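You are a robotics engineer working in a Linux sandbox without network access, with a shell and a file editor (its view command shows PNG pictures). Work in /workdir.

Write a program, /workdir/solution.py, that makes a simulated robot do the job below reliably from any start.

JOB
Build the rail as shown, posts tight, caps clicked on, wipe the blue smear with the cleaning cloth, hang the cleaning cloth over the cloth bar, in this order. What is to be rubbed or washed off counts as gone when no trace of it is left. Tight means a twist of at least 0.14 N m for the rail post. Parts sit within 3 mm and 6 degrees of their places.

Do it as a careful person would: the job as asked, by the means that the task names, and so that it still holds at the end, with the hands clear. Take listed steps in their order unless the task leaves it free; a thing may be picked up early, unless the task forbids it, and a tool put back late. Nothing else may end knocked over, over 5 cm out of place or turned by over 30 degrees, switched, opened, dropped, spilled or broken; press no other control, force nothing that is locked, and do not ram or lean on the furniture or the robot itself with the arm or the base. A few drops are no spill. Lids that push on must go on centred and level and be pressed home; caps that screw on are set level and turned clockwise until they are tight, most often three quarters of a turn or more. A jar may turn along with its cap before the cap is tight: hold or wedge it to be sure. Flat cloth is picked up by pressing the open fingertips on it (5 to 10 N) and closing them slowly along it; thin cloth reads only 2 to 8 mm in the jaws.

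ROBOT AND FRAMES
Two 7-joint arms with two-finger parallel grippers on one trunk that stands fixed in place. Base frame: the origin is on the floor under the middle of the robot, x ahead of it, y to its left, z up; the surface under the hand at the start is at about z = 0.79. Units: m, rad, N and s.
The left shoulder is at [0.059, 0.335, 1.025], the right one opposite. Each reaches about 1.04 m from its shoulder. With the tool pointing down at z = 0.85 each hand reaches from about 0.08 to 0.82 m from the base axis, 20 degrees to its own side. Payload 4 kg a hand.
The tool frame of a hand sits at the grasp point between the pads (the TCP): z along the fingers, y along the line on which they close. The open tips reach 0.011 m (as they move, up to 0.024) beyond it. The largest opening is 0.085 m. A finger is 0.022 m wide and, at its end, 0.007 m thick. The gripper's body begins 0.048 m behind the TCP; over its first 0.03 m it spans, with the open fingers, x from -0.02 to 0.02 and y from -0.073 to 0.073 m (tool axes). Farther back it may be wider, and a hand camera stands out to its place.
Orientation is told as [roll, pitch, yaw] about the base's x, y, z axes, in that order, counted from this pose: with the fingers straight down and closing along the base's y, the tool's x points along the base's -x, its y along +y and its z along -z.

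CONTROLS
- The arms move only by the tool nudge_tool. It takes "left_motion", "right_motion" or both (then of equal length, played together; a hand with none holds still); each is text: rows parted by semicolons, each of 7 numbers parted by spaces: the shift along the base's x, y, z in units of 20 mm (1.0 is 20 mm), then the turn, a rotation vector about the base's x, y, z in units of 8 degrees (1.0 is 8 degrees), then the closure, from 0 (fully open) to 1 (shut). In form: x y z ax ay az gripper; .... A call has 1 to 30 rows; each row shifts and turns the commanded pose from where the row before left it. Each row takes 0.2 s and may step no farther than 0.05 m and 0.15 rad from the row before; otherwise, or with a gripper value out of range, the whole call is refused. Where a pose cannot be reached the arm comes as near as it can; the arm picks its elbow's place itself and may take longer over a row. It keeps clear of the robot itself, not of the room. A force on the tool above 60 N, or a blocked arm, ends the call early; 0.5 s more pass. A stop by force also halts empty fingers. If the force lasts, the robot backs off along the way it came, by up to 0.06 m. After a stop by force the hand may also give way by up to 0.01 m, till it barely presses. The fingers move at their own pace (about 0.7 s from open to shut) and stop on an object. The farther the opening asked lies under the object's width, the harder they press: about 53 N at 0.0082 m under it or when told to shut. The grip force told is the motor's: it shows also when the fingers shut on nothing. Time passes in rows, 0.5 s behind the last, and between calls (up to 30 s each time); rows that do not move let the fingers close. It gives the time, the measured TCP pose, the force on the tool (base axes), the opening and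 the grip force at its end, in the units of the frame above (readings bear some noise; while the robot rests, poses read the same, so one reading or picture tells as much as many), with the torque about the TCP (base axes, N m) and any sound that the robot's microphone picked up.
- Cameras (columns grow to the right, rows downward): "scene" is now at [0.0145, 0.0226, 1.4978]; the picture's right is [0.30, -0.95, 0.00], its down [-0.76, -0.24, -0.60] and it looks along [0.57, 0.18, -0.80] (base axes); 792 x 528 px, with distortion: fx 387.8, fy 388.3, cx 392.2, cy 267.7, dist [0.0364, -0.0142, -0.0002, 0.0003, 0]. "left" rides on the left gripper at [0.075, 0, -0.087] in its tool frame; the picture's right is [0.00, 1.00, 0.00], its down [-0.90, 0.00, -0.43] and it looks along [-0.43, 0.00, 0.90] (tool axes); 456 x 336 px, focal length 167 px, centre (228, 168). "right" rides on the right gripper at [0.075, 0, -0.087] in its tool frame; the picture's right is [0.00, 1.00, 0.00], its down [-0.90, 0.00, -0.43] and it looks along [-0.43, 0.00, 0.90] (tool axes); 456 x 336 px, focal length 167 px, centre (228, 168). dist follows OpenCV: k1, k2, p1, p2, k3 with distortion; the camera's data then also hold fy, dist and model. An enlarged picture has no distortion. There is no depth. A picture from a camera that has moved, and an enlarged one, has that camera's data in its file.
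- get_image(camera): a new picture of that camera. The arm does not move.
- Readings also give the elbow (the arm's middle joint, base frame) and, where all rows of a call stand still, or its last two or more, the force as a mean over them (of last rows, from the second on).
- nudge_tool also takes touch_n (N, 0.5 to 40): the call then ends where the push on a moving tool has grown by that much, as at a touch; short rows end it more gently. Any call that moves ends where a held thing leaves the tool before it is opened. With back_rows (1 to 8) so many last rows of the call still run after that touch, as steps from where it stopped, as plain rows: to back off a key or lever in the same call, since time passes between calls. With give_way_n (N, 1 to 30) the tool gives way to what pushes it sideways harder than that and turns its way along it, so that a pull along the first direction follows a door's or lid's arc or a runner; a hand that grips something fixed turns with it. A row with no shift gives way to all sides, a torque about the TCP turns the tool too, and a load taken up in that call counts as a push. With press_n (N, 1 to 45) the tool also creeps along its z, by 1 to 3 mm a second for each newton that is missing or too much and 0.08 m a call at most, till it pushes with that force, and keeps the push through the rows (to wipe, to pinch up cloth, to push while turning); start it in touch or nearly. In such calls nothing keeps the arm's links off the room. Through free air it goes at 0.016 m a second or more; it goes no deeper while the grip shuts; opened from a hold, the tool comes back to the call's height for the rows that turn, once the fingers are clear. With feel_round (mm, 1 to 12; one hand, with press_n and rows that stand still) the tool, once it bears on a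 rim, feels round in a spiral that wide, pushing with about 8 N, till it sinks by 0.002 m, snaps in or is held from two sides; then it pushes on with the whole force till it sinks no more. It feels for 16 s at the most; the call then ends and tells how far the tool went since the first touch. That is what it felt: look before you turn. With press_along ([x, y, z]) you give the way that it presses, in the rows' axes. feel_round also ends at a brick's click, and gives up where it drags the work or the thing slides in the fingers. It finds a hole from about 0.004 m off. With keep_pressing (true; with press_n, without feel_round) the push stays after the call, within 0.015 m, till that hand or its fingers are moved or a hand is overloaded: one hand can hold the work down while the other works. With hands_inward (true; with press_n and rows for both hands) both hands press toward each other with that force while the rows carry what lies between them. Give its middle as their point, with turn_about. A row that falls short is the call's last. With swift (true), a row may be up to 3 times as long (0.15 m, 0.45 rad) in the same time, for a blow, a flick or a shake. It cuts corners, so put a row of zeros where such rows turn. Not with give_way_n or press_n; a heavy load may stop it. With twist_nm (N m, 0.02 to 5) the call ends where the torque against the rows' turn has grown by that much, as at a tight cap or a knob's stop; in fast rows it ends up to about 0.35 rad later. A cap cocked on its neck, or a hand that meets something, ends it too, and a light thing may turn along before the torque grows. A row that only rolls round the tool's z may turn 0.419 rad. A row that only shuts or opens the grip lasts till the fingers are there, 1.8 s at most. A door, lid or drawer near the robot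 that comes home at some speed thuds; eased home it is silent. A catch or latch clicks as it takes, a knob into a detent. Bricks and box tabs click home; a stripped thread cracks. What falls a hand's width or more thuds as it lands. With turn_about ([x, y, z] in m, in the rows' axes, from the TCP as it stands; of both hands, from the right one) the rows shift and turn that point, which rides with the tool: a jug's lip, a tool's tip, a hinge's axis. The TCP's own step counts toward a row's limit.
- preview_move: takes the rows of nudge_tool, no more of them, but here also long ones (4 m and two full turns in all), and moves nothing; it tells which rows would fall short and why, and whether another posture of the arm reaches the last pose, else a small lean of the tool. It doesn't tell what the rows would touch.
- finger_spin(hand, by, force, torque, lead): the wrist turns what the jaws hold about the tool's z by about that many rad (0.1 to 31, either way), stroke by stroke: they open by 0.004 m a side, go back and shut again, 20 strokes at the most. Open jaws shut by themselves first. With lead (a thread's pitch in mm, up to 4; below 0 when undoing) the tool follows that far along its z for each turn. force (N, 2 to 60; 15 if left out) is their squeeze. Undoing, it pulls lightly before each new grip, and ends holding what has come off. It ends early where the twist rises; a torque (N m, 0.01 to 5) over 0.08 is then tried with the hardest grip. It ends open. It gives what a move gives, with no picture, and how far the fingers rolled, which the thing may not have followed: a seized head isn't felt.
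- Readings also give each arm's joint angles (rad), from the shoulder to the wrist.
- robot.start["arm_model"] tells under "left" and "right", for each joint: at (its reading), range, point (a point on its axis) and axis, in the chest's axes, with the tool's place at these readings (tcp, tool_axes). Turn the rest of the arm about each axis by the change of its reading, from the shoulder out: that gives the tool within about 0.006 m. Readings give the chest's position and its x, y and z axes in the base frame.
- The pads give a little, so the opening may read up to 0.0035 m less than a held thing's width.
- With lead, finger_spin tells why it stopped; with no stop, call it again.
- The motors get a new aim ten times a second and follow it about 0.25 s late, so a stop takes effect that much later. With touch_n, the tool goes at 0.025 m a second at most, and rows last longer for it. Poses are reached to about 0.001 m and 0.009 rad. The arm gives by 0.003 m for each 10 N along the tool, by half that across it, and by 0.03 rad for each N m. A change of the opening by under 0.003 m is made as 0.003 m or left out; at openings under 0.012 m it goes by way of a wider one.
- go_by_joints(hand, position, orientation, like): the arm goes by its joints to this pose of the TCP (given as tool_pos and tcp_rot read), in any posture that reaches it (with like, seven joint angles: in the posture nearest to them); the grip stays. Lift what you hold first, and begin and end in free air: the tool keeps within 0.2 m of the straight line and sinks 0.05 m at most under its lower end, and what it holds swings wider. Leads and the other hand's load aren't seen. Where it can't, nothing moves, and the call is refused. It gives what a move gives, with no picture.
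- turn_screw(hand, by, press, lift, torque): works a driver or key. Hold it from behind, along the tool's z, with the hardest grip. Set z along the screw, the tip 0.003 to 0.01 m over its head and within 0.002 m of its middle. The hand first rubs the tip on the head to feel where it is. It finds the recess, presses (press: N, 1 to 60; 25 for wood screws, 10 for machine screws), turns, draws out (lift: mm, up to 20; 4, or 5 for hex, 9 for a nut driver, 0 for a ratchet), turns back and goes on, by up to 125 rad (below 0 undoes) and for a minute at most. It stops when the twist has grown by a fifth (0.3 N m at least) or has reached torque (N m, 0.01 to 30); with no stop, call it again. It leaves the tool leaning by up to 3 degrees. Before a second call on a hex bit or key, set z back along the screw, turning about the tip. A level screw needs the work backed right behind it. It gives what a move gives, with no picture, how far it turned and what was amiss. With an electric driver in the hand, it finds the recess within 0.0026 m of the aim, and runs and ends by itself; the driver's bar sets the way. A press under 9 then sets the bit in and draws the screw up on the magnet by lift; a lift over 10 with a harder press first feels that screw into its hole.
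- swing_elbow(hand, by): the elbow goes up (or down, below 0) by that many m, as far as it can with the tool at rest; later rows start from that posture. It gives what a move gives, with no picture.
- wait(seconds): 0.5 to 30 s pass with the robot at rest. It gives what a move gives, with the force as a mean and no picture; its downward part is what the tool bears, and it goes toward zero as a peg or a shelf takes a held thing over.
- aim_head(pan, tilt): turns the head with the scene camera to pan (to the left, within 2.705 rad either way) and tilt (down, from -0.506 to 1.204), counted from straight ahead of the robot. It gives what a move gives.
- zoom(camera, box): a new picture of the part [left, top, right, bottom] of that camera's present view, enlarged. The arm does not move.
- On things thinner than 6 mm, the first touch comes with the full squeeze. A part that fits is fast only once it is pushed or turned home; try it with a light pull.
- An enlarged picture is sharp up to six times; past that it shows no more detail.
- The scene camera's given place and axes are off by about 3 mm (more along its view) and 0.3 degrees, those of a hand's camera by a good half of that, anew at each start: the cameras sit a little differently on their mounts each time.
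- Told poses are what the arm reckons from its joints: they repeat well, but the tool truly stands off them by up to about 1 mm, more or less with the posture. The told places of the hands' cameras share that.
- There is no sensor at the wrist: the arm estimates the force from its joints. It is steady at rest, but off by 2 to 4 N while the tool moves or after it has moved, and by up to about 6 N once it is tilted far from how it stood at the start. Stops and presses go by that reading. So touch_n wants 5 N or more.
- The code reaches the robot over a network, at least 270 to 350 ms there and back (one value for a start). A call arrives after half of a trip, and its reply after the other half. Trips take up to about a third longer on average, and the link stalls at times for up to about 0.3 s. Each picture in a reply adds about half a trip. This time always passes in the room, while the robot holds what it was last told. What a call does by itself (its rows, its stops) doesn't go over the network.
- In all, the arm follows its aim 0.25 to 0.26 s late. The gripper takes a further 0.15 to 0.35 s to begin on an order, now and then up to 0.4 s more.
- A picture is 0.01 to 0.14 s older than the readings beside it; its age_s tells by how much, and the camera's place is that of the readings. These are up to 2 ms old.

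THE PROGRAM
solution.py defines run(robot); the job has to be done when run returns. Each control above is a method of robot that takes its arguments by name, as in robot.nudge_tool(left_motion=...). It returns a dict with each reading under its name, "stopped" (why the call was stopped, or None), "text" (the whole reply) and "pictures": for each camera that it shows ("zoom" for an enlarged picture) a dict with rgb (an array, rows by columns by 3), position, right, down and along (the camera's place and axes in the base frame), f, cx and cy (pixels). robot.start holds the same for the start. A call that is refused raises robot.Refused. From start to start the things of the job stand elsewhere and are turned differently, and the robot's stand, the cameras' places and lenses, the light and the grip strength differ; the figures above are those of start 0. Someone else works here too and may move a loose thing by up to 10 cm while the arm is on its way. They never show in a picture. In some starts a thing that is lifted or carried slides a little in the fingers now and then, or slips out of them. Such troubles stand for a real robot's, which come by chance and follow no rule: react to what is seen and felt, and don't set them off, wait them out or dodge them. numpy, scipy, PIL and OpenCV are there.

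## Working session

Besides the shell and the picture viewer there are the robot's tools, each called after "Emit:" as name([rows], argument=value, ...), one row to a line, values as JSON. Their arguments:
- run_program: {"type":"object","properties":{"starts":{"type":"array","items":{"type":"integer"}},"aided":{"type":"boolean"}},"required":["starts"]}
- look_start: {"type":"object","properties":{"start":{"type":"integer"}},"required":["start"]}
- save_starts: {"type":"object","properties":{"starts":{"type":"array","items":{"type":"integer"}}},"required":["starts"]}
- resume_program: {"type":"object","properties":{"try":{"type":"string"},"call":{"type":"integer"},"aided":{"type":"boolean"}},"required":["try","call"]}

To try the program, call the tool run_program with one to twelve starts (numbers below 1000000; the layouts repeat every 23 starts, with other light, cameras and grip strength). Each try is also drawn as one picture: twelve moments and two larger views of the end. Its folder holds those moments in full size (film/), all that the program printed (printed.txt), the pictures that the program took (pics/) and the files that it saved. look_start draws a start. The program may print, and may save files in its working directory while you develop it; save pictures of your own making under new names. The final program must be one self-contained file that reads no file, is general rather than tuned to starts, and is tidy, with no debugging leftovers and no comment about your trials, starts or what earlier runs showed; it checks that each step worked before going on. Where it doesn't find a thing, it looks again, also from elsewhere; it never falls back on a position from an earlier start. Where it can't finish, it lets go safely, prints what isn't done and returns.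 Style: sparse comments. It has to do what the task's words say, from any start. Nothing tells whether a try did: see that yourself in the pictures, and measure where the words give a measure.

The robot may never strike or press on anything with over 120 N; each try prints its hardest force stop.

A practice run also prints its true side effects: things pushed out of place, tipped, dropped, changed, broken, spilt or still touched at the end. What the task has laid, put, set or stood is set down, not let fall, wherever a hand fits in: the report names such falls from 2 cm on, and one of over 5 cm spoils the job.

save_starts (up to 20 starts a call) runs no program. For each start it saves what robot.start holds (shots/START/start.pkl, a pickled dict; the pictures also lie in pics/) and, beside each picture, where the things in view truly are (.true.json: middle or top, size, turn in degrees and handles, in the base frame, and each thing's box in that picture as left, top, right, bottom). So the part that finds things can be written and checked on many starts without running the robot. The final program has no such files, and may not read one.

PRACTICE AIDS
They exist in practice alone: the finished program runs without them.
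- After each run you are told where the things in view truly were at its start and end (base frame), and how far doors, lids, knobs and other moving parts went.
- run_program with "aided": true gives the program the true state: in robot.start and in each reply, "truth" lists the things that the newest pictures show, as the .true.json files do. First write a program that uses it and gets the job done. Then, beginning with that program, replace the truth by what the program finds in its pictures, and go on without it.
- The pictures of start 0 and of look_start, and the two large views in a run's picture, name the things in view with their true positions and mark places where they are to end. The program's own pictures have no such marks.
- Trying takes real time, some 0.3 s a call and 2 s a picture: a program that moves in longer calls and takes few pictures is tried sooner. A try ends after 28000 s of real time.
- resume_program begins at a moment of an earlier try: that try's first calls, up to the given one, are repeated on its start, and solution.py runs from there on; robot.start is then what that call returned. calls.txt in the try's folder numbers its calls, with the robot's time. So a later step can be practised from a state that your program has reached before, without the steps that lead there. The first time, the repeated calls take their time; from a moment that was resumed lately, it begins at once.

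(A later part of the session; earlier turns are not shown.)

```bash
cd /workdir && ls && wc -l src/*.py && cat mk && cat dev.py && cat d_fault.py && cat sb lg
```

```text
bench.py
chk.py
cov.py
d_cloth.py
d_deck.py
d_fault.py
d_feel.py
dev.py
ed.py
exp.py
lg
lib0.py
mk
mont.py
off.py
old_vision.py
pics
runs
sb
shots
solution.py
src
start0
t1.py
t2.py
t3.py
t4.py
tr.py
  257 src/1_geometry.py
  181 src/2_vision.py
  161 src/3_search.py
  209 src/4_robot.py
  187 src/5_planning.py
  316 src/6_place.py
  234 src/7_build.py
  205 src/8_cloth.py
   24 src/9_main.py
 1774 total
#!/bin/bash
cd /workdir; cat src/[1-9]*.py "$@" > solution.py; python3 chk.py; wc -l solution.py


# ================================================================ DEV HARNESS
import pickle, time, traceback, sys, functools
np.set_printoptions(precision=4, suppress=True, linewidth=200)
_LOG = open('log.txt', 'w'); _G = {'n': 0, 'calls': 0, 'depth': 0}; _FITS = []; _VIEWS = []
def log(*a): print(f"[{_G['calls']} {_G['rig'].state['time'] if 'rig' in _G else 0:.0f}s]" + ' ' * _G['depth'], *a, file=_LOG, flush=True)
def ps(p): return 'None' if p is None else f"({p[0,3]*1000:.1f} {p[1,3]*1000:.1f} {p[2,3]*1000:.1f} yaw {np.degrees(heading(p[:3,0])):.1f} tilt {np.degrees(angle_between(p[:3,2],Z)):.1f})"
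def _short(a):
    if isinstance(a, np.ndarray) and a.shape == (4, 4): return ps(a)
    if isinstance(a, Part): return a.shape.name
    if isinstance(a, Shape): return a.name
    if isinstance(a, Handling): return f'{a.shape.name} w{a.width}'
    if isinstance(a, Fit): return f"{ps(a.pose)} q={a.quality:.2f}"
    if isinstance(a, (float, np.floating)): return f"{a:.4f}"
    if isinstance(a, (str, int, bool, np.bool_)) or a is None: return str(a)
    if isinstance(a, np.ndarray) and a.size < 10: return str(a).replace('\n', '')
    if isinstance(a, (tuple, list)) and len(a) < 7: return '[' + ' '.join(_short(x) for x in a) + ']'
    return '.'
def _trace(owner, name):
    f = owner[name] if isinstance(owner, dict) else getattr(owner, name)
    @functools.wraps(f)
    def g(*a, **k):
        log(name, *[x for x in map(_short, a) if x != '.']); _G['depth'] += 1; t = time.process_time()
        try:
            r = f(*a, **k)
            if r is not None: log('->', _short(r), f'cpu {time.process_time()-t:.1f}')
            return r
        finally: _G['depth'] -= 1
    if isinstance(owner, dict): owner[name] = g
    else: setattr(owner, name, g)
def _vid(v):
    if not hasattr(v, 'n'):
        v.n = len(_VIEWS); _VIEWS.append((cv2.imencode('.png', v.rgb)[1], v.told, v.f, v.centre, [(s.pose, s.half, s.is_round) for s in v.blockers]))
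    return v.n, v.correction.copy()
_fit = fit
def fit(shape, pose, views, spread, about=None, blockers=(), **k):
    r = _fit(shape, pose, views, spread, about, blockers, **k); who = sys._getframe(1).f_code.co_name
    if who not in ('candidates', '<genexpr>', '<listcomp>', '<lambda>') and not (who == 'recognise' and shape is CAP):
        _FITS.append(dict(who=who, shape=shape.name, nsolids=len(shape.solids), pose=pose, views=[_vid(v) for v in views], spread=spread, about=about, blockers=[(s.pose, s.half, s.is_round) for s in blockers], out=r.pose, q=r.quality))
        log(f'fit#{len(_FITS)-1} {who} {shape.name} v{len(views)} {ps(r.pose)} d={np.round((r.pose-pose)[:3,3]*1000,1)} q={r.quality:.2f}')
    return r
_recognise = recognise
def recognise(shape, guess, views, blockers=()):
    r = _recognise(shape, guess, views, blockers)
    if True:
        _FITS.append(dict(who='recognise', shape=shape.name, nsolids=1, pose=guess, views=[_vid(v) for v in views], spread=None, about=None, blockers=[(s.pose, s.half, s.is_round) for s in blockers], out=r.pose, q=r.quality))
        log(f'fit#{len(_FITS)-1} recognise {shape.name} v{len(views)} {ps(r.pose)} q={r.quality:.2f}')
    return r
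_cand = Workplace.candidates
def _c(self, part, views):
    _FITS.append(dict(who='candidates', shape=part.shape.name, nsolids=1, pose=None, views=[_vid(v) for v in views], spread=None, about=None, blockers=[(s.pose, s.half, s.is_round) for s in self.things(part)], out=None, q=0, basin=self.basin)); return _cand(self, part, views)
Workplace.candidates = _c
_cloth_on = cloth_on
def cloth_on(views, grid, blockers=()):
    r = _cloth_on(views, grid, blockers); keep('cloth', views, grid=grid.astype('f4'), pts=r)
    log(f'cloth#{len(_FITS)-1}', len(r), *((r.mean(0), r.min(0), r.max(0)) if len(r) else ())); return r
_blue = blueness
def blueness(*a):
    r = _blue(*a); log('blue', np.nanmax(r), np.isnan(r).mean()); return r
_call = Rig.call
def _logged(self, name, **k):
    _G['rig'] = self; r = _call(self, name, **k); _G['calls'] += 1
    if name not in ('zoom', 'get_image'):
        ex = [l for l in r['text'].split('\n') if l and not l.startswith(('left_', 'right_', 'chest', 'head', 'time', 'left joints allow', 'right joints allow', 'truth'))]
        h = k.get('hand') or ('left' if 'left_motion' in k else 'right'); H = self.hands[h]
        log(f"~ {name[:5]} {h[0]} {ps(H.pose)} F{H.reading('ft_force')} w{H.opening:.4f} g{H.reading('grasp_force')} q{np.round(H.reading('joint angles'),1)} e{np.round(H.reading('elbow'),2)}", {a: b for a, b in k.items() if 'motion' not in a} or '')
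        for l in ex: log('!', l[:150])
    return r
Rig.call = _logged
def _init(self, *a): Exception.__init__(self, *a); log('SETBACK', *a)
Setback.__init__ = _init
for _n in ('survey', 'inspect', 'locate', 'candidates', 'park'): _trace(Workplace, _n)
for _n in ('pick', 'insert', 'put_down', 'let_go', 'tighten', 'click', 'recover', 'misfit', 'height_over_seat'): _trace(Builder, _n)
for _n in ('wipe','find_cloth','take_cloth','drape','covers_bar','recover'): _trace(Cleaner, _n)
for _n in ('plan_grip', 'fit_camera'): _trace(globals(), _n)
_run = run
def run(robot):
    try: (globals().get('dev_run') or _run)(robot); log('FINISHED')
    except Exception: log('CRASH', traceback.format_exc())
    finally: pickle.dump((_VIEWS, _FITS), open('fits.pkl', 'wb'))
def keep(tag, views, **k):
    _FITS.append(dict(who=tag, shape=CAP.name, nsolids=1, pose=None, views=[_vid(v) for v in views], spread=None, about=None, blockers=[], out=None, q=0, **k))
def truth(rig, name): return [t for t in rig.state.get('truth', []) if t['name'] == name]
def fake(robot, foot, basin):
    place = Workplace(Rig(robot)); place.foot = foot; place.basin = basin; place.board = frame(basin[:3, 3] + (-0.365, 0.552, 0), turn(-np.pi / 2 * Z))
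    for p in place.parts: p.pose, p.seated, p.fast = place.foot @ p.seat, True, True
    return place
# fault injection: drop parts on purpose (practice only)
_call2 = Rig.call
_F = {}
def _faulty(self, name, **k):
    side = 'left' if 'left_motion' in k else 'right' if 'right_motion' in k else None
    h = self.hands[side] if side else None
    if h and h.part and len(k) == 1:
        rng = _F['rng']; idx = _F['place'].parts.index(h.part); rows = [r.split() for r in k[side + '_motion'].split(';')]
        for j, r in enumerate(rows):
            if idx not in _F['plan']: break
            _F['plan'][idx] -= 0.02 * np.linalg.norm(np.array(r[:3], float))
            if _F['plan'][idx] < 0:
                del _F['plan'][idx]; c = rows[0][6]; o = 1 - (h.part.how.width + 0.004) / 0.085
                rows = rows[:j] + [q[:6] + [f'{o:.4f}'] for q in rows[j:j + 3]]
                log('FAULT drop', h.part.shape.name, ps(h.pose @ h.hold), j)
                _call2(self, name, **{side + '_motion': '; '.join(' '.join(q) for q in rows)})
                return dict(_call2(self, name, **{side + '_motion': '0 0 0 0 0 0 ' + c}), stopped='the held thing left the tool (fault)')
    return _call2(self, name, **k)
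def dev_run(robot):
    rng = np.random.default_rng(int(robot.start['pictures']['scene']['rgb'].sum()))
    place = Workplace(Rig(robot)); b = Builder(place)
    plan = {int(rng.integers(1, 3)): rng.uniform(0.04, 0.22), int(rng.choice([0, 3])): rng.uniform(0.05, 0.45), int(rng.integers(4, 6)): rng.uniform(0.05, 0.45)}
    _F.update(rng=rng, place=place, plan=plan); log('PLAN', plan); Rig.call = _faulty
    try: place.prepare(); b.build(); print('built')
    except Setback as e: print('Stopped', e)
#!/bin/bash
for d in runs/$1_start*; do echo "== $d"; grep "FAULT\|SETBACK\|thud\|CRASH" $d/log.txt | sed 's/; the commanded.*//' | awk '{c=$1; $1="";$2=""; if($0==p){n++} else {if(p!="")print pc p (n>1?" x" n:""); p=$0; pc=c; n=1}} END{if(p!="")print pc p (n>1?" x" n:"")}' | sed 's/SETBACK //' | cut -c1-110 | head -${2:-12}; done
#!/bin/bash
# lg run from to : compact log
sed -n "$2,$3p" runs/$1/log.txt | sed 's/ q\[[^]]*\]//; s/ F\[[^]]*\]//; s/ e\[[^]]*\]//; s/; the commanded.*//; s/ cpu .*//' | grep -v "misfit\|^\[[0-9]* [0-9]*s\] *-> \[(.*\[\[" | awk '{k=$3 $4 $5; if ($3=="~" && k==pk && $0 !~ /\{/) {last=$0; n++} else {if(n){print last " (x" n ")"}; n=0; print}; pk=k} END{if(n)print last}' | cut -c1-${4:-190}
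```

```bash
cd /workdir && cat src/1_geometry.py src/2_vision.py
```

```text
"""Build the cloth rail, wipe the blue smear and hang the cloth over the bar."""
import itertools
from collections import namedtuple
from contextlib import suppress
from dataclasses import dataclass, replace
from functools import lru_cache, partial

import cv2
import numpy as np
from scipy import fft, ndimage
from scipy.spatial.transform import Rotation

X, Y, Z = np.eye(3)
TOOL_DOWN = np.diag([-1.0, 1.0, -1.0])

SHOULDER = {"left": np.array([0.059, 0.335, 1.025]), "right": np.array([0.059, -0.335, 1.025])}
UPPER_ARM, FOREARM, WRIST = 0.4208, 0.3143, 0.3095
FULL_OPENING = 0.085

COUNTER, BASIN_DECK = 0.79, 0.794
BOARD_THICK, FOOT_THICK, RECESS_FLOOR = 0.008, 0.014, 0.008
STUD_X, STUD_TOP, THREAD_LENGTH, THREAD_PITCH = 0.186, 0.028, 0.005, 1.25
POST_RADIUS, POST_BODY, POST_LENGTH, PIN_RADIUS = 0.0125, 0.18, 0.203, 0.004
BAR_RADIUS, EYE_RADIUS, CAP_RADIUS, CAP_HEIGHT = 0.006, 0.0125, 0.0123, 0.0168
TRAY_WIDTH, TRAY_HEIGHT = 0.054, 0.018


# ---------------------------------------------------------------- geometry

def unit(v):
    return v / np.maximum(np.linalg.norm(v, axis=-1, keepdims=True), 1e-12)


def turn(vector):
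    return Rotation.from_rotvec(vector).as_matrix()


def rotvec(matrix):
    return Rotation.from_matrix(matrix).as_rotvec()


def frame(position=(0, 0, 0), axes=np.eye(3)):
    pose = np.eye(4)
    pose[:3, :3], pose[:3, 3] = axes, position
    return pose


def inverse(pose):
    return frame(-pose[:3, :3].T @ pose[:3, 3], pose[:3, :3].T)


def apply(pose, points):
    return np.asarray(points) @ pose[:3, :3].T + pose[:3, 3]


def shifted(pose, by):
    return frame(pose[:3, 3] + by, pose[:3, :3])


def at_height(point, z):
    return np.array([point[0], point[1], z])


def apart(a, b):
    """Level distance between two points."""
    return float(np.hypot(a[0] - b[0], a[1] - b[1]))


def heading(v):
    return float(np.arctan2(v[1], v[0]))


def level(angle):
    return np.array([np.cos(angle), np.sin(angle), 0.0])


def angle_between(a, b):
    return float(np.arctan2(np.linalg.norm(np.cross(a, b)), a @ b))


def swing(a, b):
    """Rotation vector of the shortest turn from a to b."""
    return unit(np.cross(a, b)) * angle_between(a, b)


def wrap(angle):
    return (angle + np.pi) % (2 * np.pi) - np.pi


def circle(radius, z=0.0, x=0.0, count=48):
    a = np.arange(count) * 2 * np.pi / count
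    return np.column_stack([x + radius * np.cos(a), radius * np.sin(a), np.full(count, z)])


def rectangle(length, width, z, corner=0.0):
    points = []
    for k, (sx, sy) in enumerate([(1, 1), (-1, 1), (-1, -1), (1, -1)]):
        centre = np.array([sx * (length / 2 - corner), sy * (width / 2 - corner), z])
        points += [centre + corner * level((k + s) * np.pi / 2) for s in np.linspace(0, 1, 6 if corner else 1)]
    return np.array(points)


class Solid:
    """A box, or a cylinder about its own z."""

    def __init__(self, pose, half, is_round=False):
        self.pose, self.half, self.is_round = pose, np.asarray(half, float), is_round

    def moved(self, pose):
        return Solid(pose @ self.pose, self.half, self.is_round)

    def local(self, points):
        return (points - self.pose[:3, 3]) @ self.pose[:3, :3]

    def distance(self, points):
        q = np.abs(self.local(points))
        if self.is_round:
            q[..., 0], q[..., 1] = np.hypot(q[..., 0], q[..., 1]), 0
        q -= self.half
        outside = np.maximum(q, 0)
        inside = np.minimum(np.maximum(np.maximum(q[..., 0], q[..., 1]), q[..., 2]), 0)
        return np.sqrt(np.einsum("...i,...i", outside, outside)) + inside

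    def hides(self, eye, points, grow=0.0):
        origin, half = self.local(eye), self.half + grow
        ray = self.local(points) - origin + 1e-12
        a, b = (-half - origin) / ray, (half - origin) / ray
        enter, leave = np.minimum(a, b).max(-1), np.maximum(a, b).min(-1)
        if self.is_round:
            square = ray[..., 0] ** 2 + ray[..., 1] ** 2
            middle = -(ray[..., :2] @ origin[:2]) / square
            root = np.sqrt(np.maximum(middle ** 2 - (origin[:2] @ origin[:2] - half[0] ** 2) / square, 0))
            enter, leave = np.maximum(enter, middle - root), np.minimum(leave, middle + root)
        return (enter < leave) & (leave > 0) & (enter < 1)

    def corners(self):
        if self.is_round:
            return apply(self.pose, np.vstack([circle(self.half[0], s * self.half[2]) for s in (-1, 1)]))
        return apply(self.pose, np.array(list(itertools.product((-1, 1), repeat=3))) * self.half)

    def surface(self, spacing):
        axes = [np.linspace(-h, h, int(2 * h / spacing) + 2) for h in self.half]
        if self.is_round:
            count = max(6, int(2 * np.pi * self.half[0] / spacing))
            return apply(self.pose, np.vstack([circle(self.half[0], z, count=count) for z in axes[2]]))
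        grid = np.stack(np.meshgrid(*axes), -1).reshape(-1, 3)
        return apply(self.pose, grid[(np.abs(grid) > self.half - 1e-9).any(1)])


def box(x, y, z):
    low, high = np.array([x, y, z], float).T
    return Solid(frame((low + high) / 2), np.abs(high - low) / 2)


def slab(length, width, low, high):
    return box((-length / 2, length / 2), (-width / 2, width / 2), (low, high))


def rod(a, b, radius):
    a, b = np.asarray(a, float), np.asarray(b, float)
    return Solid(frame((a + b) / 2, turn(swing(Z, unit(b - a)))), (radius, radius, np.linalg.norm(b - a) / 2), True)


class Shape:
    """How a thing looks: its solids, rims as (loop, side it is seen from), and sights as (point, radius) to zoom on."""

    def __init__(self, name, solids, rims, sights, hulls=None):
        self.name, self.solids, self.rims, self.sights = name, solids, rims, sights
        self.hulls = [s.corners() for s in solids] if hulls is None else hulls
        self.corners = np.vstack([s.corners() for s in solids])
        self.middle = solids[0].pose[:3, 3]

    def at(self, pose):
        return [s.moved(pose) for s in self.solids]

    def joined(self, other, pose):
        rims = [(apply(pose, loop), side) for loop, side in other.rims]
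        hulls = [apply(pose, hull) for hull in other.hulls]
        return Shape(self.name, self.solids + other.at(pose), self.rims + rims, self.sights, self.hulls + hulls)


# ---------------------------------------------------------------- models of the things and of the hand

STUDS = (-STUD_X, STUD_X)
FOOT = Shape("rail foot",
             [slab(0.412, 0.096, 0, FOOT_THICK)] + [rod((x, 0, FOOT_THICK), (x, 0, STUD_TOP), 0.004) for x in STUDS],
             [(rectangle(0.412, 0.096, FOOT_THICK), 1), (rectangle(0.264, 0.058, FOOT_THICK), 1)],
             [((x, 0, FOOT_THICK), 0.09) for x in (-0.14, 0.14)])
TRAY = Shape("drip tray", [slab(0.26, TRAY_WIDTH, 0, TRAY_HEIGHT)],
             [(rectangle(0.26, TRAY_WIDTH, TRAY_HEIGHT, 0.008), 1), (rectangle(0.255, 0.049, TRAY_HEIGHT, 0.006), 1)],
             [((x, 0, 0.01), 0.065) for x in (-0.09, 0.09)], hulls=[])
POST = Shape("rail post", [rod(0 * Z, POST_BODY * Z, POST_RADIUS), rod(POST_BODY * Z, POST_LENGTH * Z, PIN_RADIUS)],
             [(circle(0.0118, POST_BODY), 1), (circle(0.003, POST_LENGTH), 1), (circle(0.0118), -1)],
             [(0.025 * Z, 0.045), (0.18 * Z, 0.035)],
             [np.vstack([circle(POST_RADIUS, z) for z in (0.0007, POST_BODY - 0.0007)]),
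              np.vstack([circle(PIN_RADIUS, z) for z in (POST_BODY, POST_LENGTH - 0.001)] + [circle(0.003, POST_LENGTH)])])
POST_PIN = Shape("post's pin", POST.solids, [], [], POST.hulls[1:])
BAR = Shape("cloth bar",
            [rod(-0.176 * X, 0.176 * X, BAR_RADIUS)] + [rod((x, 0, -0.006), (x, 0, 0.006), EYE_RADIUS) for x in STUDS],
            [(circle(r, side * 0.006, x), side) for r in (EYE_RADIUS, 0.0056) for side in (-1, 1) for x in STUDS],
            [(x * X, 0.04) for x in STUDS])
CAP = Shape("end cap", [rod(-CAP_HEIGHT / 2 * Z, CAP_HEIGHT / 2 * Z, CAP_RADIUS)],
            [], [(0 * Z, 0.035)],
            [np.vstack([circle(CAP_RADIUS, -CAP_HEIGHT / 2)]
                       + [circle(0.01 + 0.0023 * np.cos(a), 0.0061 + 0.0023 * np.sin(a))
                          for a in np.linspace(0, np.pi / 2, 4)])])
CAP_HOLE = Shape("cap's hole", CAP.solids, [(circle(0.0053, -CAP_HEIGHT / 2), -1)], [], hulls=[])
BOARD = Shape("parts board", [slab(0.41, 0.19, 0, BOARD_THICK - 0.0005)], [(rectangle(0.409, 0.189, BOARD_THICK), 1)],
              [(x * X, 0.13) for x in (-0.11, 0.11)])

# What stands on and round the board, in its frame: pegs and cradles, then the leaflet and the toiletries behind.
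PEGS = ((0.14, 0.058, 0), (0.07, 0.058, 0))
OPEN_SPOTS = ((-0.05, 0.045), (0.0, 0.045), (0.0, 0.0), (0.04, -0.01), (0.15, -0.005))
BOARD_FITTINGS = ([rod(peg, at_height(peg, 0.022), 0.005) for peg in PEGS]
                  + [box((x - 0.006, x + 0.006), (-0.091, -0.049), (0, 0.022)) for x in (-0.115, 0.115)])
BYSTANDERS = [box((-0.66, -0.212), (-0.115, 0.09), (0, 0.268)), box((-0.7, -0.06), (0.33, 0.6), (0, 0.3))]

# The furniture, from the middle of the basin: counter top, rims, tap, walls and cabinet.
BASIN_OUTLINE = rectangle(0.478, 0.817, 0.02)
COUNTER_TOP = box((-0.503, 0.245), (-0.166, 1.3), (-0.3, 0))
FURNITURE = [COUNTER_TOP, slab(0.478, 0.817, 0, BASIN_DECK - COUNTER),
             box((-0.239, -0.187), (-0.408, 0.408), (0, 0.026)), box((0.12, 0.239), (-0.408, 0.408), (0, 0.026)),
             box((-0.239, 0.239), (0.36, 0.408), (0, 0.026)), box((-0.239, 0.239), (-0.408, -0.34), (0, 0.026)),
             box((0.02, 0.239), (0.05, 0.12), (0, 0.2)), box((0.2, 0.5), (-0.5, 1.3), (0, 1.2)),
             box((-0.8, 0.3), (-0.7, -0.415), (-0.8, 1.2))]

TRUNK = [rod(shoulder - 0.3 * Z, shoulder + 0.2 * Z, 0.1) for shoulder in SHOULDER.values()]


def tip_reach(opening):
    """How far the fingertips stand beyond the TCP."""
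    return float(np.sqrt(0.0571 ** 2 - (opening / 2 - 0.006) ** 2)) - 0.0331


def finger_solids(opening):
    tip, inner = tip_reach(opening), opening / 2
    return [box((-0.011, 0.011), (s * inner, s * (inner + thick)), (tip - 0.038, tip - back))
            for s in (-1, 1) for thick, back in ((0.007, 0), (0.014, 0.008))]


def hand_solids(opening):
    tip, inner = tip_reach(opening), opening / 2
    links = [box((-0.018, 0.018), (s * inner / 2, s * outer), (-0.095, front)) for s in (-1, 1)
             for outer, front in ((inner + 0.033, tip - 0.04), (0.05 + inner / 2, -0.05))]
    return links + [box((-0.02, 0.02), (-0.04, 0.04), (-0.1, -0.048)), rod(-0.095 * Z, -0.26 * Z, 0.039),
                    box((-0.056, -0.03), (-0.022, 0.022), (-0.118, -0.08)),
                    box((0.03, 0.078), (-0.047, 0.047), (-0.165, -0.14)), rod(-0.255 * Z, -0.36 * Z, 0.065)]


CAMERA_BLOCK = box((0.05, 0.098), (-0.014, 0.014), (-0.12, -0.078))


@lru_cache(maxsize=None)
def hand_points(opening):
    """Points on the hand's surface, in tool axes."""
    return np.vstack([s.surface(0.006) for s in finger_solids(opening)]
                     + [s.surface(0.016) for s in hand_solids(opening) + [CAMERA_BLOCK]])


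# ---------------------------------------------------------------- pictures and model fitting

Fit = namedtuple("Fit", "pose quality support evidence")
AIM_DOUBT = 0.001


class View:
    """An undistorted picture with its camera, and the parts of the robot that may block it."""

    def __init__(self, picture, correction, blockers):
        self.rgb, self.blockers, self.correction = picture["rgb"], blockers, correction
        axes = np.column_stack([picture[k] for k in ("right", "down", "along")])
        self.told = frame(picture["position"], turn(rotvec(axes)))
        self.f = np.array([picture["f"], picture.get("fy", picture["f"])])
        self.centre = np.array([picture["cx"], picture["cy"]]) - 0.5
        self.tone = cv2.GaussianBlur(np.sqrt(self.rgb.astype(np.float32) + 4), (0, 0), 0.9)

    @property
    def pose(self):
        return self.told @ self.correction

    @property
    def eye(self):
        return self.pose[:3, 3]

    def project(self, points):
        local = apply(inverse(self.pose), points)
        return self.centre + self.f * local[..., :2] / np.maximum(local[..., 2:], 1e-3)

    def shows(self, points, blockers=()):
        uv, eye = self.project(points), self.eye
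        seen = ((uv > 2) & (uv < np.array(self.rgb.shape[1::-1]) - 3)).all(-1)
        for solid in self.blockers:
            doubt = min(0.008, 0.12 * solid.half.max()) * np.linalg.norm(solid.pose[:3, 3] - eye)
            seen[seen] = ~solid.hides(eye, points[seen], doubt)
        for solid in blockers:
            seen[seen] = ~solid.hides(eye, points[seen])
        return seen

    def read(self, image, points):
        return lookup(image, self.project(points))


def lookup(image, uv):
    return cv2.remap(image, uv.astype(np.float32), None, cv2.INTER_LINEAR, borderMode=cv2.BORDER_REPLICATE)


def outline(shape, pose, view, blockers=(), spacing=5.0):
    """Points on the edges of a shape that the view should show, and their normals in the picture."""
    loops = [apply(pose, loop) for loop, side in shape.rims
             if side * unit(view.eye - apply(pose, loop[0])) @ pose[:3, 2] > 0.15]
    for cloud in shape.hulls:
        cloud = apply(pose, cloud)
        loops.append(cloud[cv2.convexHull(view.project(cloud).astype(np.float32), returnPoints=False)[:, 0]])
    points, normals = [np.zeros((0, 3))], [np.zeros((0, 2))]
    for loop in loops:
        loop = np.vstack([loop, loop[:1]])
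        steps = np.diff(view.project(loop), axis=0)
        run = np.concatenate([[0], np.cumsum(np.minimum(np.linalg.norm(steps, axis=1), 1500))])
        at = np.arange(spacing / 2, run[-1], spacing)
        points.append(np.column_stack([np.interp(at, run, loop[:, k]) for k in range(3)]))
        normals.append(unit(steps[np.searchsorted(run, at) - 1])[:, ::-1] * (1, -1))
    points, normals = np.vstack(points), np.vstack(normals)
    seen = view.shows(points, blockers)
    for solid in shape.at(pose) if len(shape.solids) > 1 else ():
        seen &= ~solid.hides(view.eye, points, -0.0004)
    return points[seen], normals[seen]


class Edges:
    """The picture's edges that lie within reach of a shape's outline; offsets are metres at the shape."""

    def __init__(self, shape, pose, view, reach, blockers=()):
        self.points, normals = outline(shape, pose, view, blockers)
        self.local = apply(inverse(view.pose), self.points)
        self.pixel = self.local[:, 2] / view.f[0]
        self.slope = np.column_stack([normals, -(normals * self.local[:, :2]).sum(1) / self.local[:, 2]])
        self.gradient = self.slope @ view.pose[:3, :3].T
        self.offsets = self.strength = np.zeros((0, 6))
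        if not len(self.points):
            return
        half = int(np.clip(reach / np.median(self.pixel), 6, 70))
        across = np.arange(-half - 2, half + 3)
        uv = view.project(self.points)[:, None] + across[:, None] * normals[:, None]
        along = normals[:, None, ::-1] * (1, -1)
        profile = sum(lookup(view.tone, uv + k * along) for k in (-2.5, -1.25, 0, 1.25, 2.5))
        step = np.linalg.norm(profile[:, 2:] - profile[:, :-2], axis=2)
        before, peak, after = step[:, :-2], step[:, 1:-1], step[:, 2:]
        floor = 3.5 * np.percentile(step, 30) + 0.15
        strength = np.where((peak > before) & (peak >= after), peak ** 2 / (peak ** 2 + floor ** 2), 0)
        strength *= np.sqrt(peak / (ndimage.maximum_filter1d(peak, 9, axis=1) + 1e-6))
        place = across[2:-2] + 0.5 * (before - after) / np.minimum(before - 2 * peak + after, -1e-6)
        best = np.argsort(-strength, axis=1)[:, :6]
        self.strength = np.take_along_axis(strength, best, 1)
        self.offsets = np.clip(np.take_along_axis(place, best, 1), -99, 99) * self.pixel[:, None]

    def jacobian(self, about):
        """Change of the offsets with a shift and turn of the shape in the given frame."""
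        axes = about[:3, :3]
        return np.hstack([self.gradient @ axes, np.cross(self.points - about[:3, 3], self.gradient) @ axes])


def descend(changes, widths, jacobian, offsets, strength, spread, so_far):
    """Pull each of several trial changes onto the edges near it; gives them with each point's match."""
    outer = (jacobian[:, :, None] * jacobian[:, None]).reshape(len(jacobian), -1)
    for width in widths:
        miss = offsets[:, None] - (changes @ jacobian.T).astype(np.float32)
        matches = strength[:, None] / (1 + miss * miss / np.float32(3 * width ** 2)) ** 2
        match, share = matches.max(0), matches * matches
        pull = (match * (share * miss).sum(0) / (share.sum(0) + 1e-20)) @ jacobian - 9 * (changes + so_far) / spread ** 2
        stiffness = (match @ outer).reshape(-1, len(spread), len(spread)) + np.diag(9 / spread ** 2)
        changes = changes + np.linalg.solve(stiffness, pull[..., None])[..., 0]
    return changes, match


def solve(jacobian, edges, spread, so_far, explore):
    """The change of the unknowns that lays most of the outline on edges, and how well each point then lies on one."""
    fine = np.maximum(1.1 * np.concatenate([e.pixel for e in edges]), 0.0004)[:, None]
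    offsets = np.ascontiguousarray((np.vstack([e.offsets for e in edges]) / fine).T, np.float32)
    strength = np.ascontiguousarray(np.vstack([e.strength for e in edges]).T, np.float32)
    jacobian, best = jacobian / fine, np.zeros((4, len(spread)))
    rng = np.random.default_rng(len(fine))
    for scale in (1.0, 0.6, 0.3) if explore else ():
        some = np.sort(rng.permutation(len(fine))[:300])
        trials = np.vstack([best, np.repeat(best, 15, 0) + explore * scale * spread * rng.standard_normal((60, len(spread)))])
        trials, match = descend(trials, (4, 3, 2, 1.5, 1.5, 1.2, 1.2), jacobian[some], offsets.take(some, 1),
                                strength.take(some, 1), spread, so_far)
        best = trials[np.argsort(0.002 * (((trials + so_far) / spread) ** 2).sum(1) - match.mean(1))[:4]]
    best, match = descend(best[:1], (1.5, 1.2, 1, 1, 1, 1), jacobian, offsets, strength, spread, so_far)
    return best[0], match[0]


def fit(shape, pose, views, spread, about=None, blockers=()):
    """Refine a pose on the views' edges. spread: its doubt in x, y, z and about them, in the frame `about`."""
    about = frame(apply(pose, shape.middle)) if about is None else about
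    size = np.linalg.norm(apply(pose, shape.corners) - about[:3, 3], axis=1).max()
    # Each camera place may be a little off, so each gets a small shift of its own.
    eyes, eye_of = np.unique(np.reshape([view.eye.round(2) for view in views], (-1, 3)), axis=0, return_inverse=True)
    slack = np.repeat(AIM_DOUBT * np.linalg.norm(eyes - about[:3, 3], axis=1), 3)
    spread, so_far = np.concatenate([np.maximum(spread, 1e-5), slack]), np.zeros(6 + len(slack))
    for explore in (1.0, 0.7, 0.3, 0):
        reach = 0.002 + 2 * explore * np.hypot(spread[:3].max(), size * spread[3:6].max())
        edges = [Edges(shape, shifted(pose, so_far[6 + 3 * k:9 + 3 * k]), view, reach, blockers)
                 for view, k in zip(views, eye_of.ravel())]
        if sum(len(e.points) for e in edges) < 15:
            return Fit(pose, 0.0, 0.0, 0.0)
        rows = [np.hstack([e.jacobian(about), np.kron(np.eye(len(eyes))[k], e.gradient)])
                for e, k in zip(edges, eye_of.ravel())]
        change, match = solve(np.vstack(rows), edges, spread, so_far, explore)
        moved = about @ frame(change[:3], turn(change[3:6]))
        pose, about = moved @ inverse(about) @ pose, frame(moved[:3, 3], about[:3, :3])
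        so_far += change
    # The quality is that of the worst-supported axis, so a long thing can't pass on its long edges alone.
    bearing = (np.vstack([e.gradient for e in edges]) @ pose[:3, :3]) ** 2
    quality = ((match @ bearing + 5 * match.mean()) / (bearing.sum(0) + 5)).min()
    return Fit(pose, float(quality), float(match.mean()), float((match - 0.3).sum()))


def fit_camera(things, views, spread, loose=False):
    """Correct the camera that took the views, in place; with loose, the things' places are fitted along."""
    poses = [pose for _, pose in things]
    spread = np.concatenate([spread] + [np.array([0.004, 0.004, 0.02]) * (1 if loose else 0.03)] * len(things))
    so_far = np.zeros(len(spread))
    for explore in (1.0, 0.4, 0, 0):
        edges, rows = [], []
        for view, k in itertools.product(views, range(len(things))):
            others = [s for j, (shape, _) in enumerate(things) if j != k for s in shape.at(poses[j])]
            found = Edges(things[k][0], poses[k], view, 0.003 + 4 * explore * spread[0], others)
            row = np.zeros((len(found.points), len(spread)))
            row[:, :3], row[:, 3:6] = -found.slope, -np.cross(found.local, found.slope)
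            row[:, 6 + 3 * k:9 + 3 * k] = found.jacobian(frame(poses[k][:3, 3]))[:, [0, 1, 5]]
            edges.append(found)
            rows.append(row)
        change, match = solve(np.vstack(rows), edges, spread, so_far, explore)
        views[0].correction[:] = views[0].correction @ frame(change[:3], turn(change[3:6]))
        poses = [frame(pose[:3, 3] + (dx, dy, 0), turn(angle * Z) @ pose[:3, :3])
                 for pose, (dx, dy, angle) in zip(poses, change[6:].reshape(-1, 3))]
        so_far += change
    return poses, float(match.mean())
```

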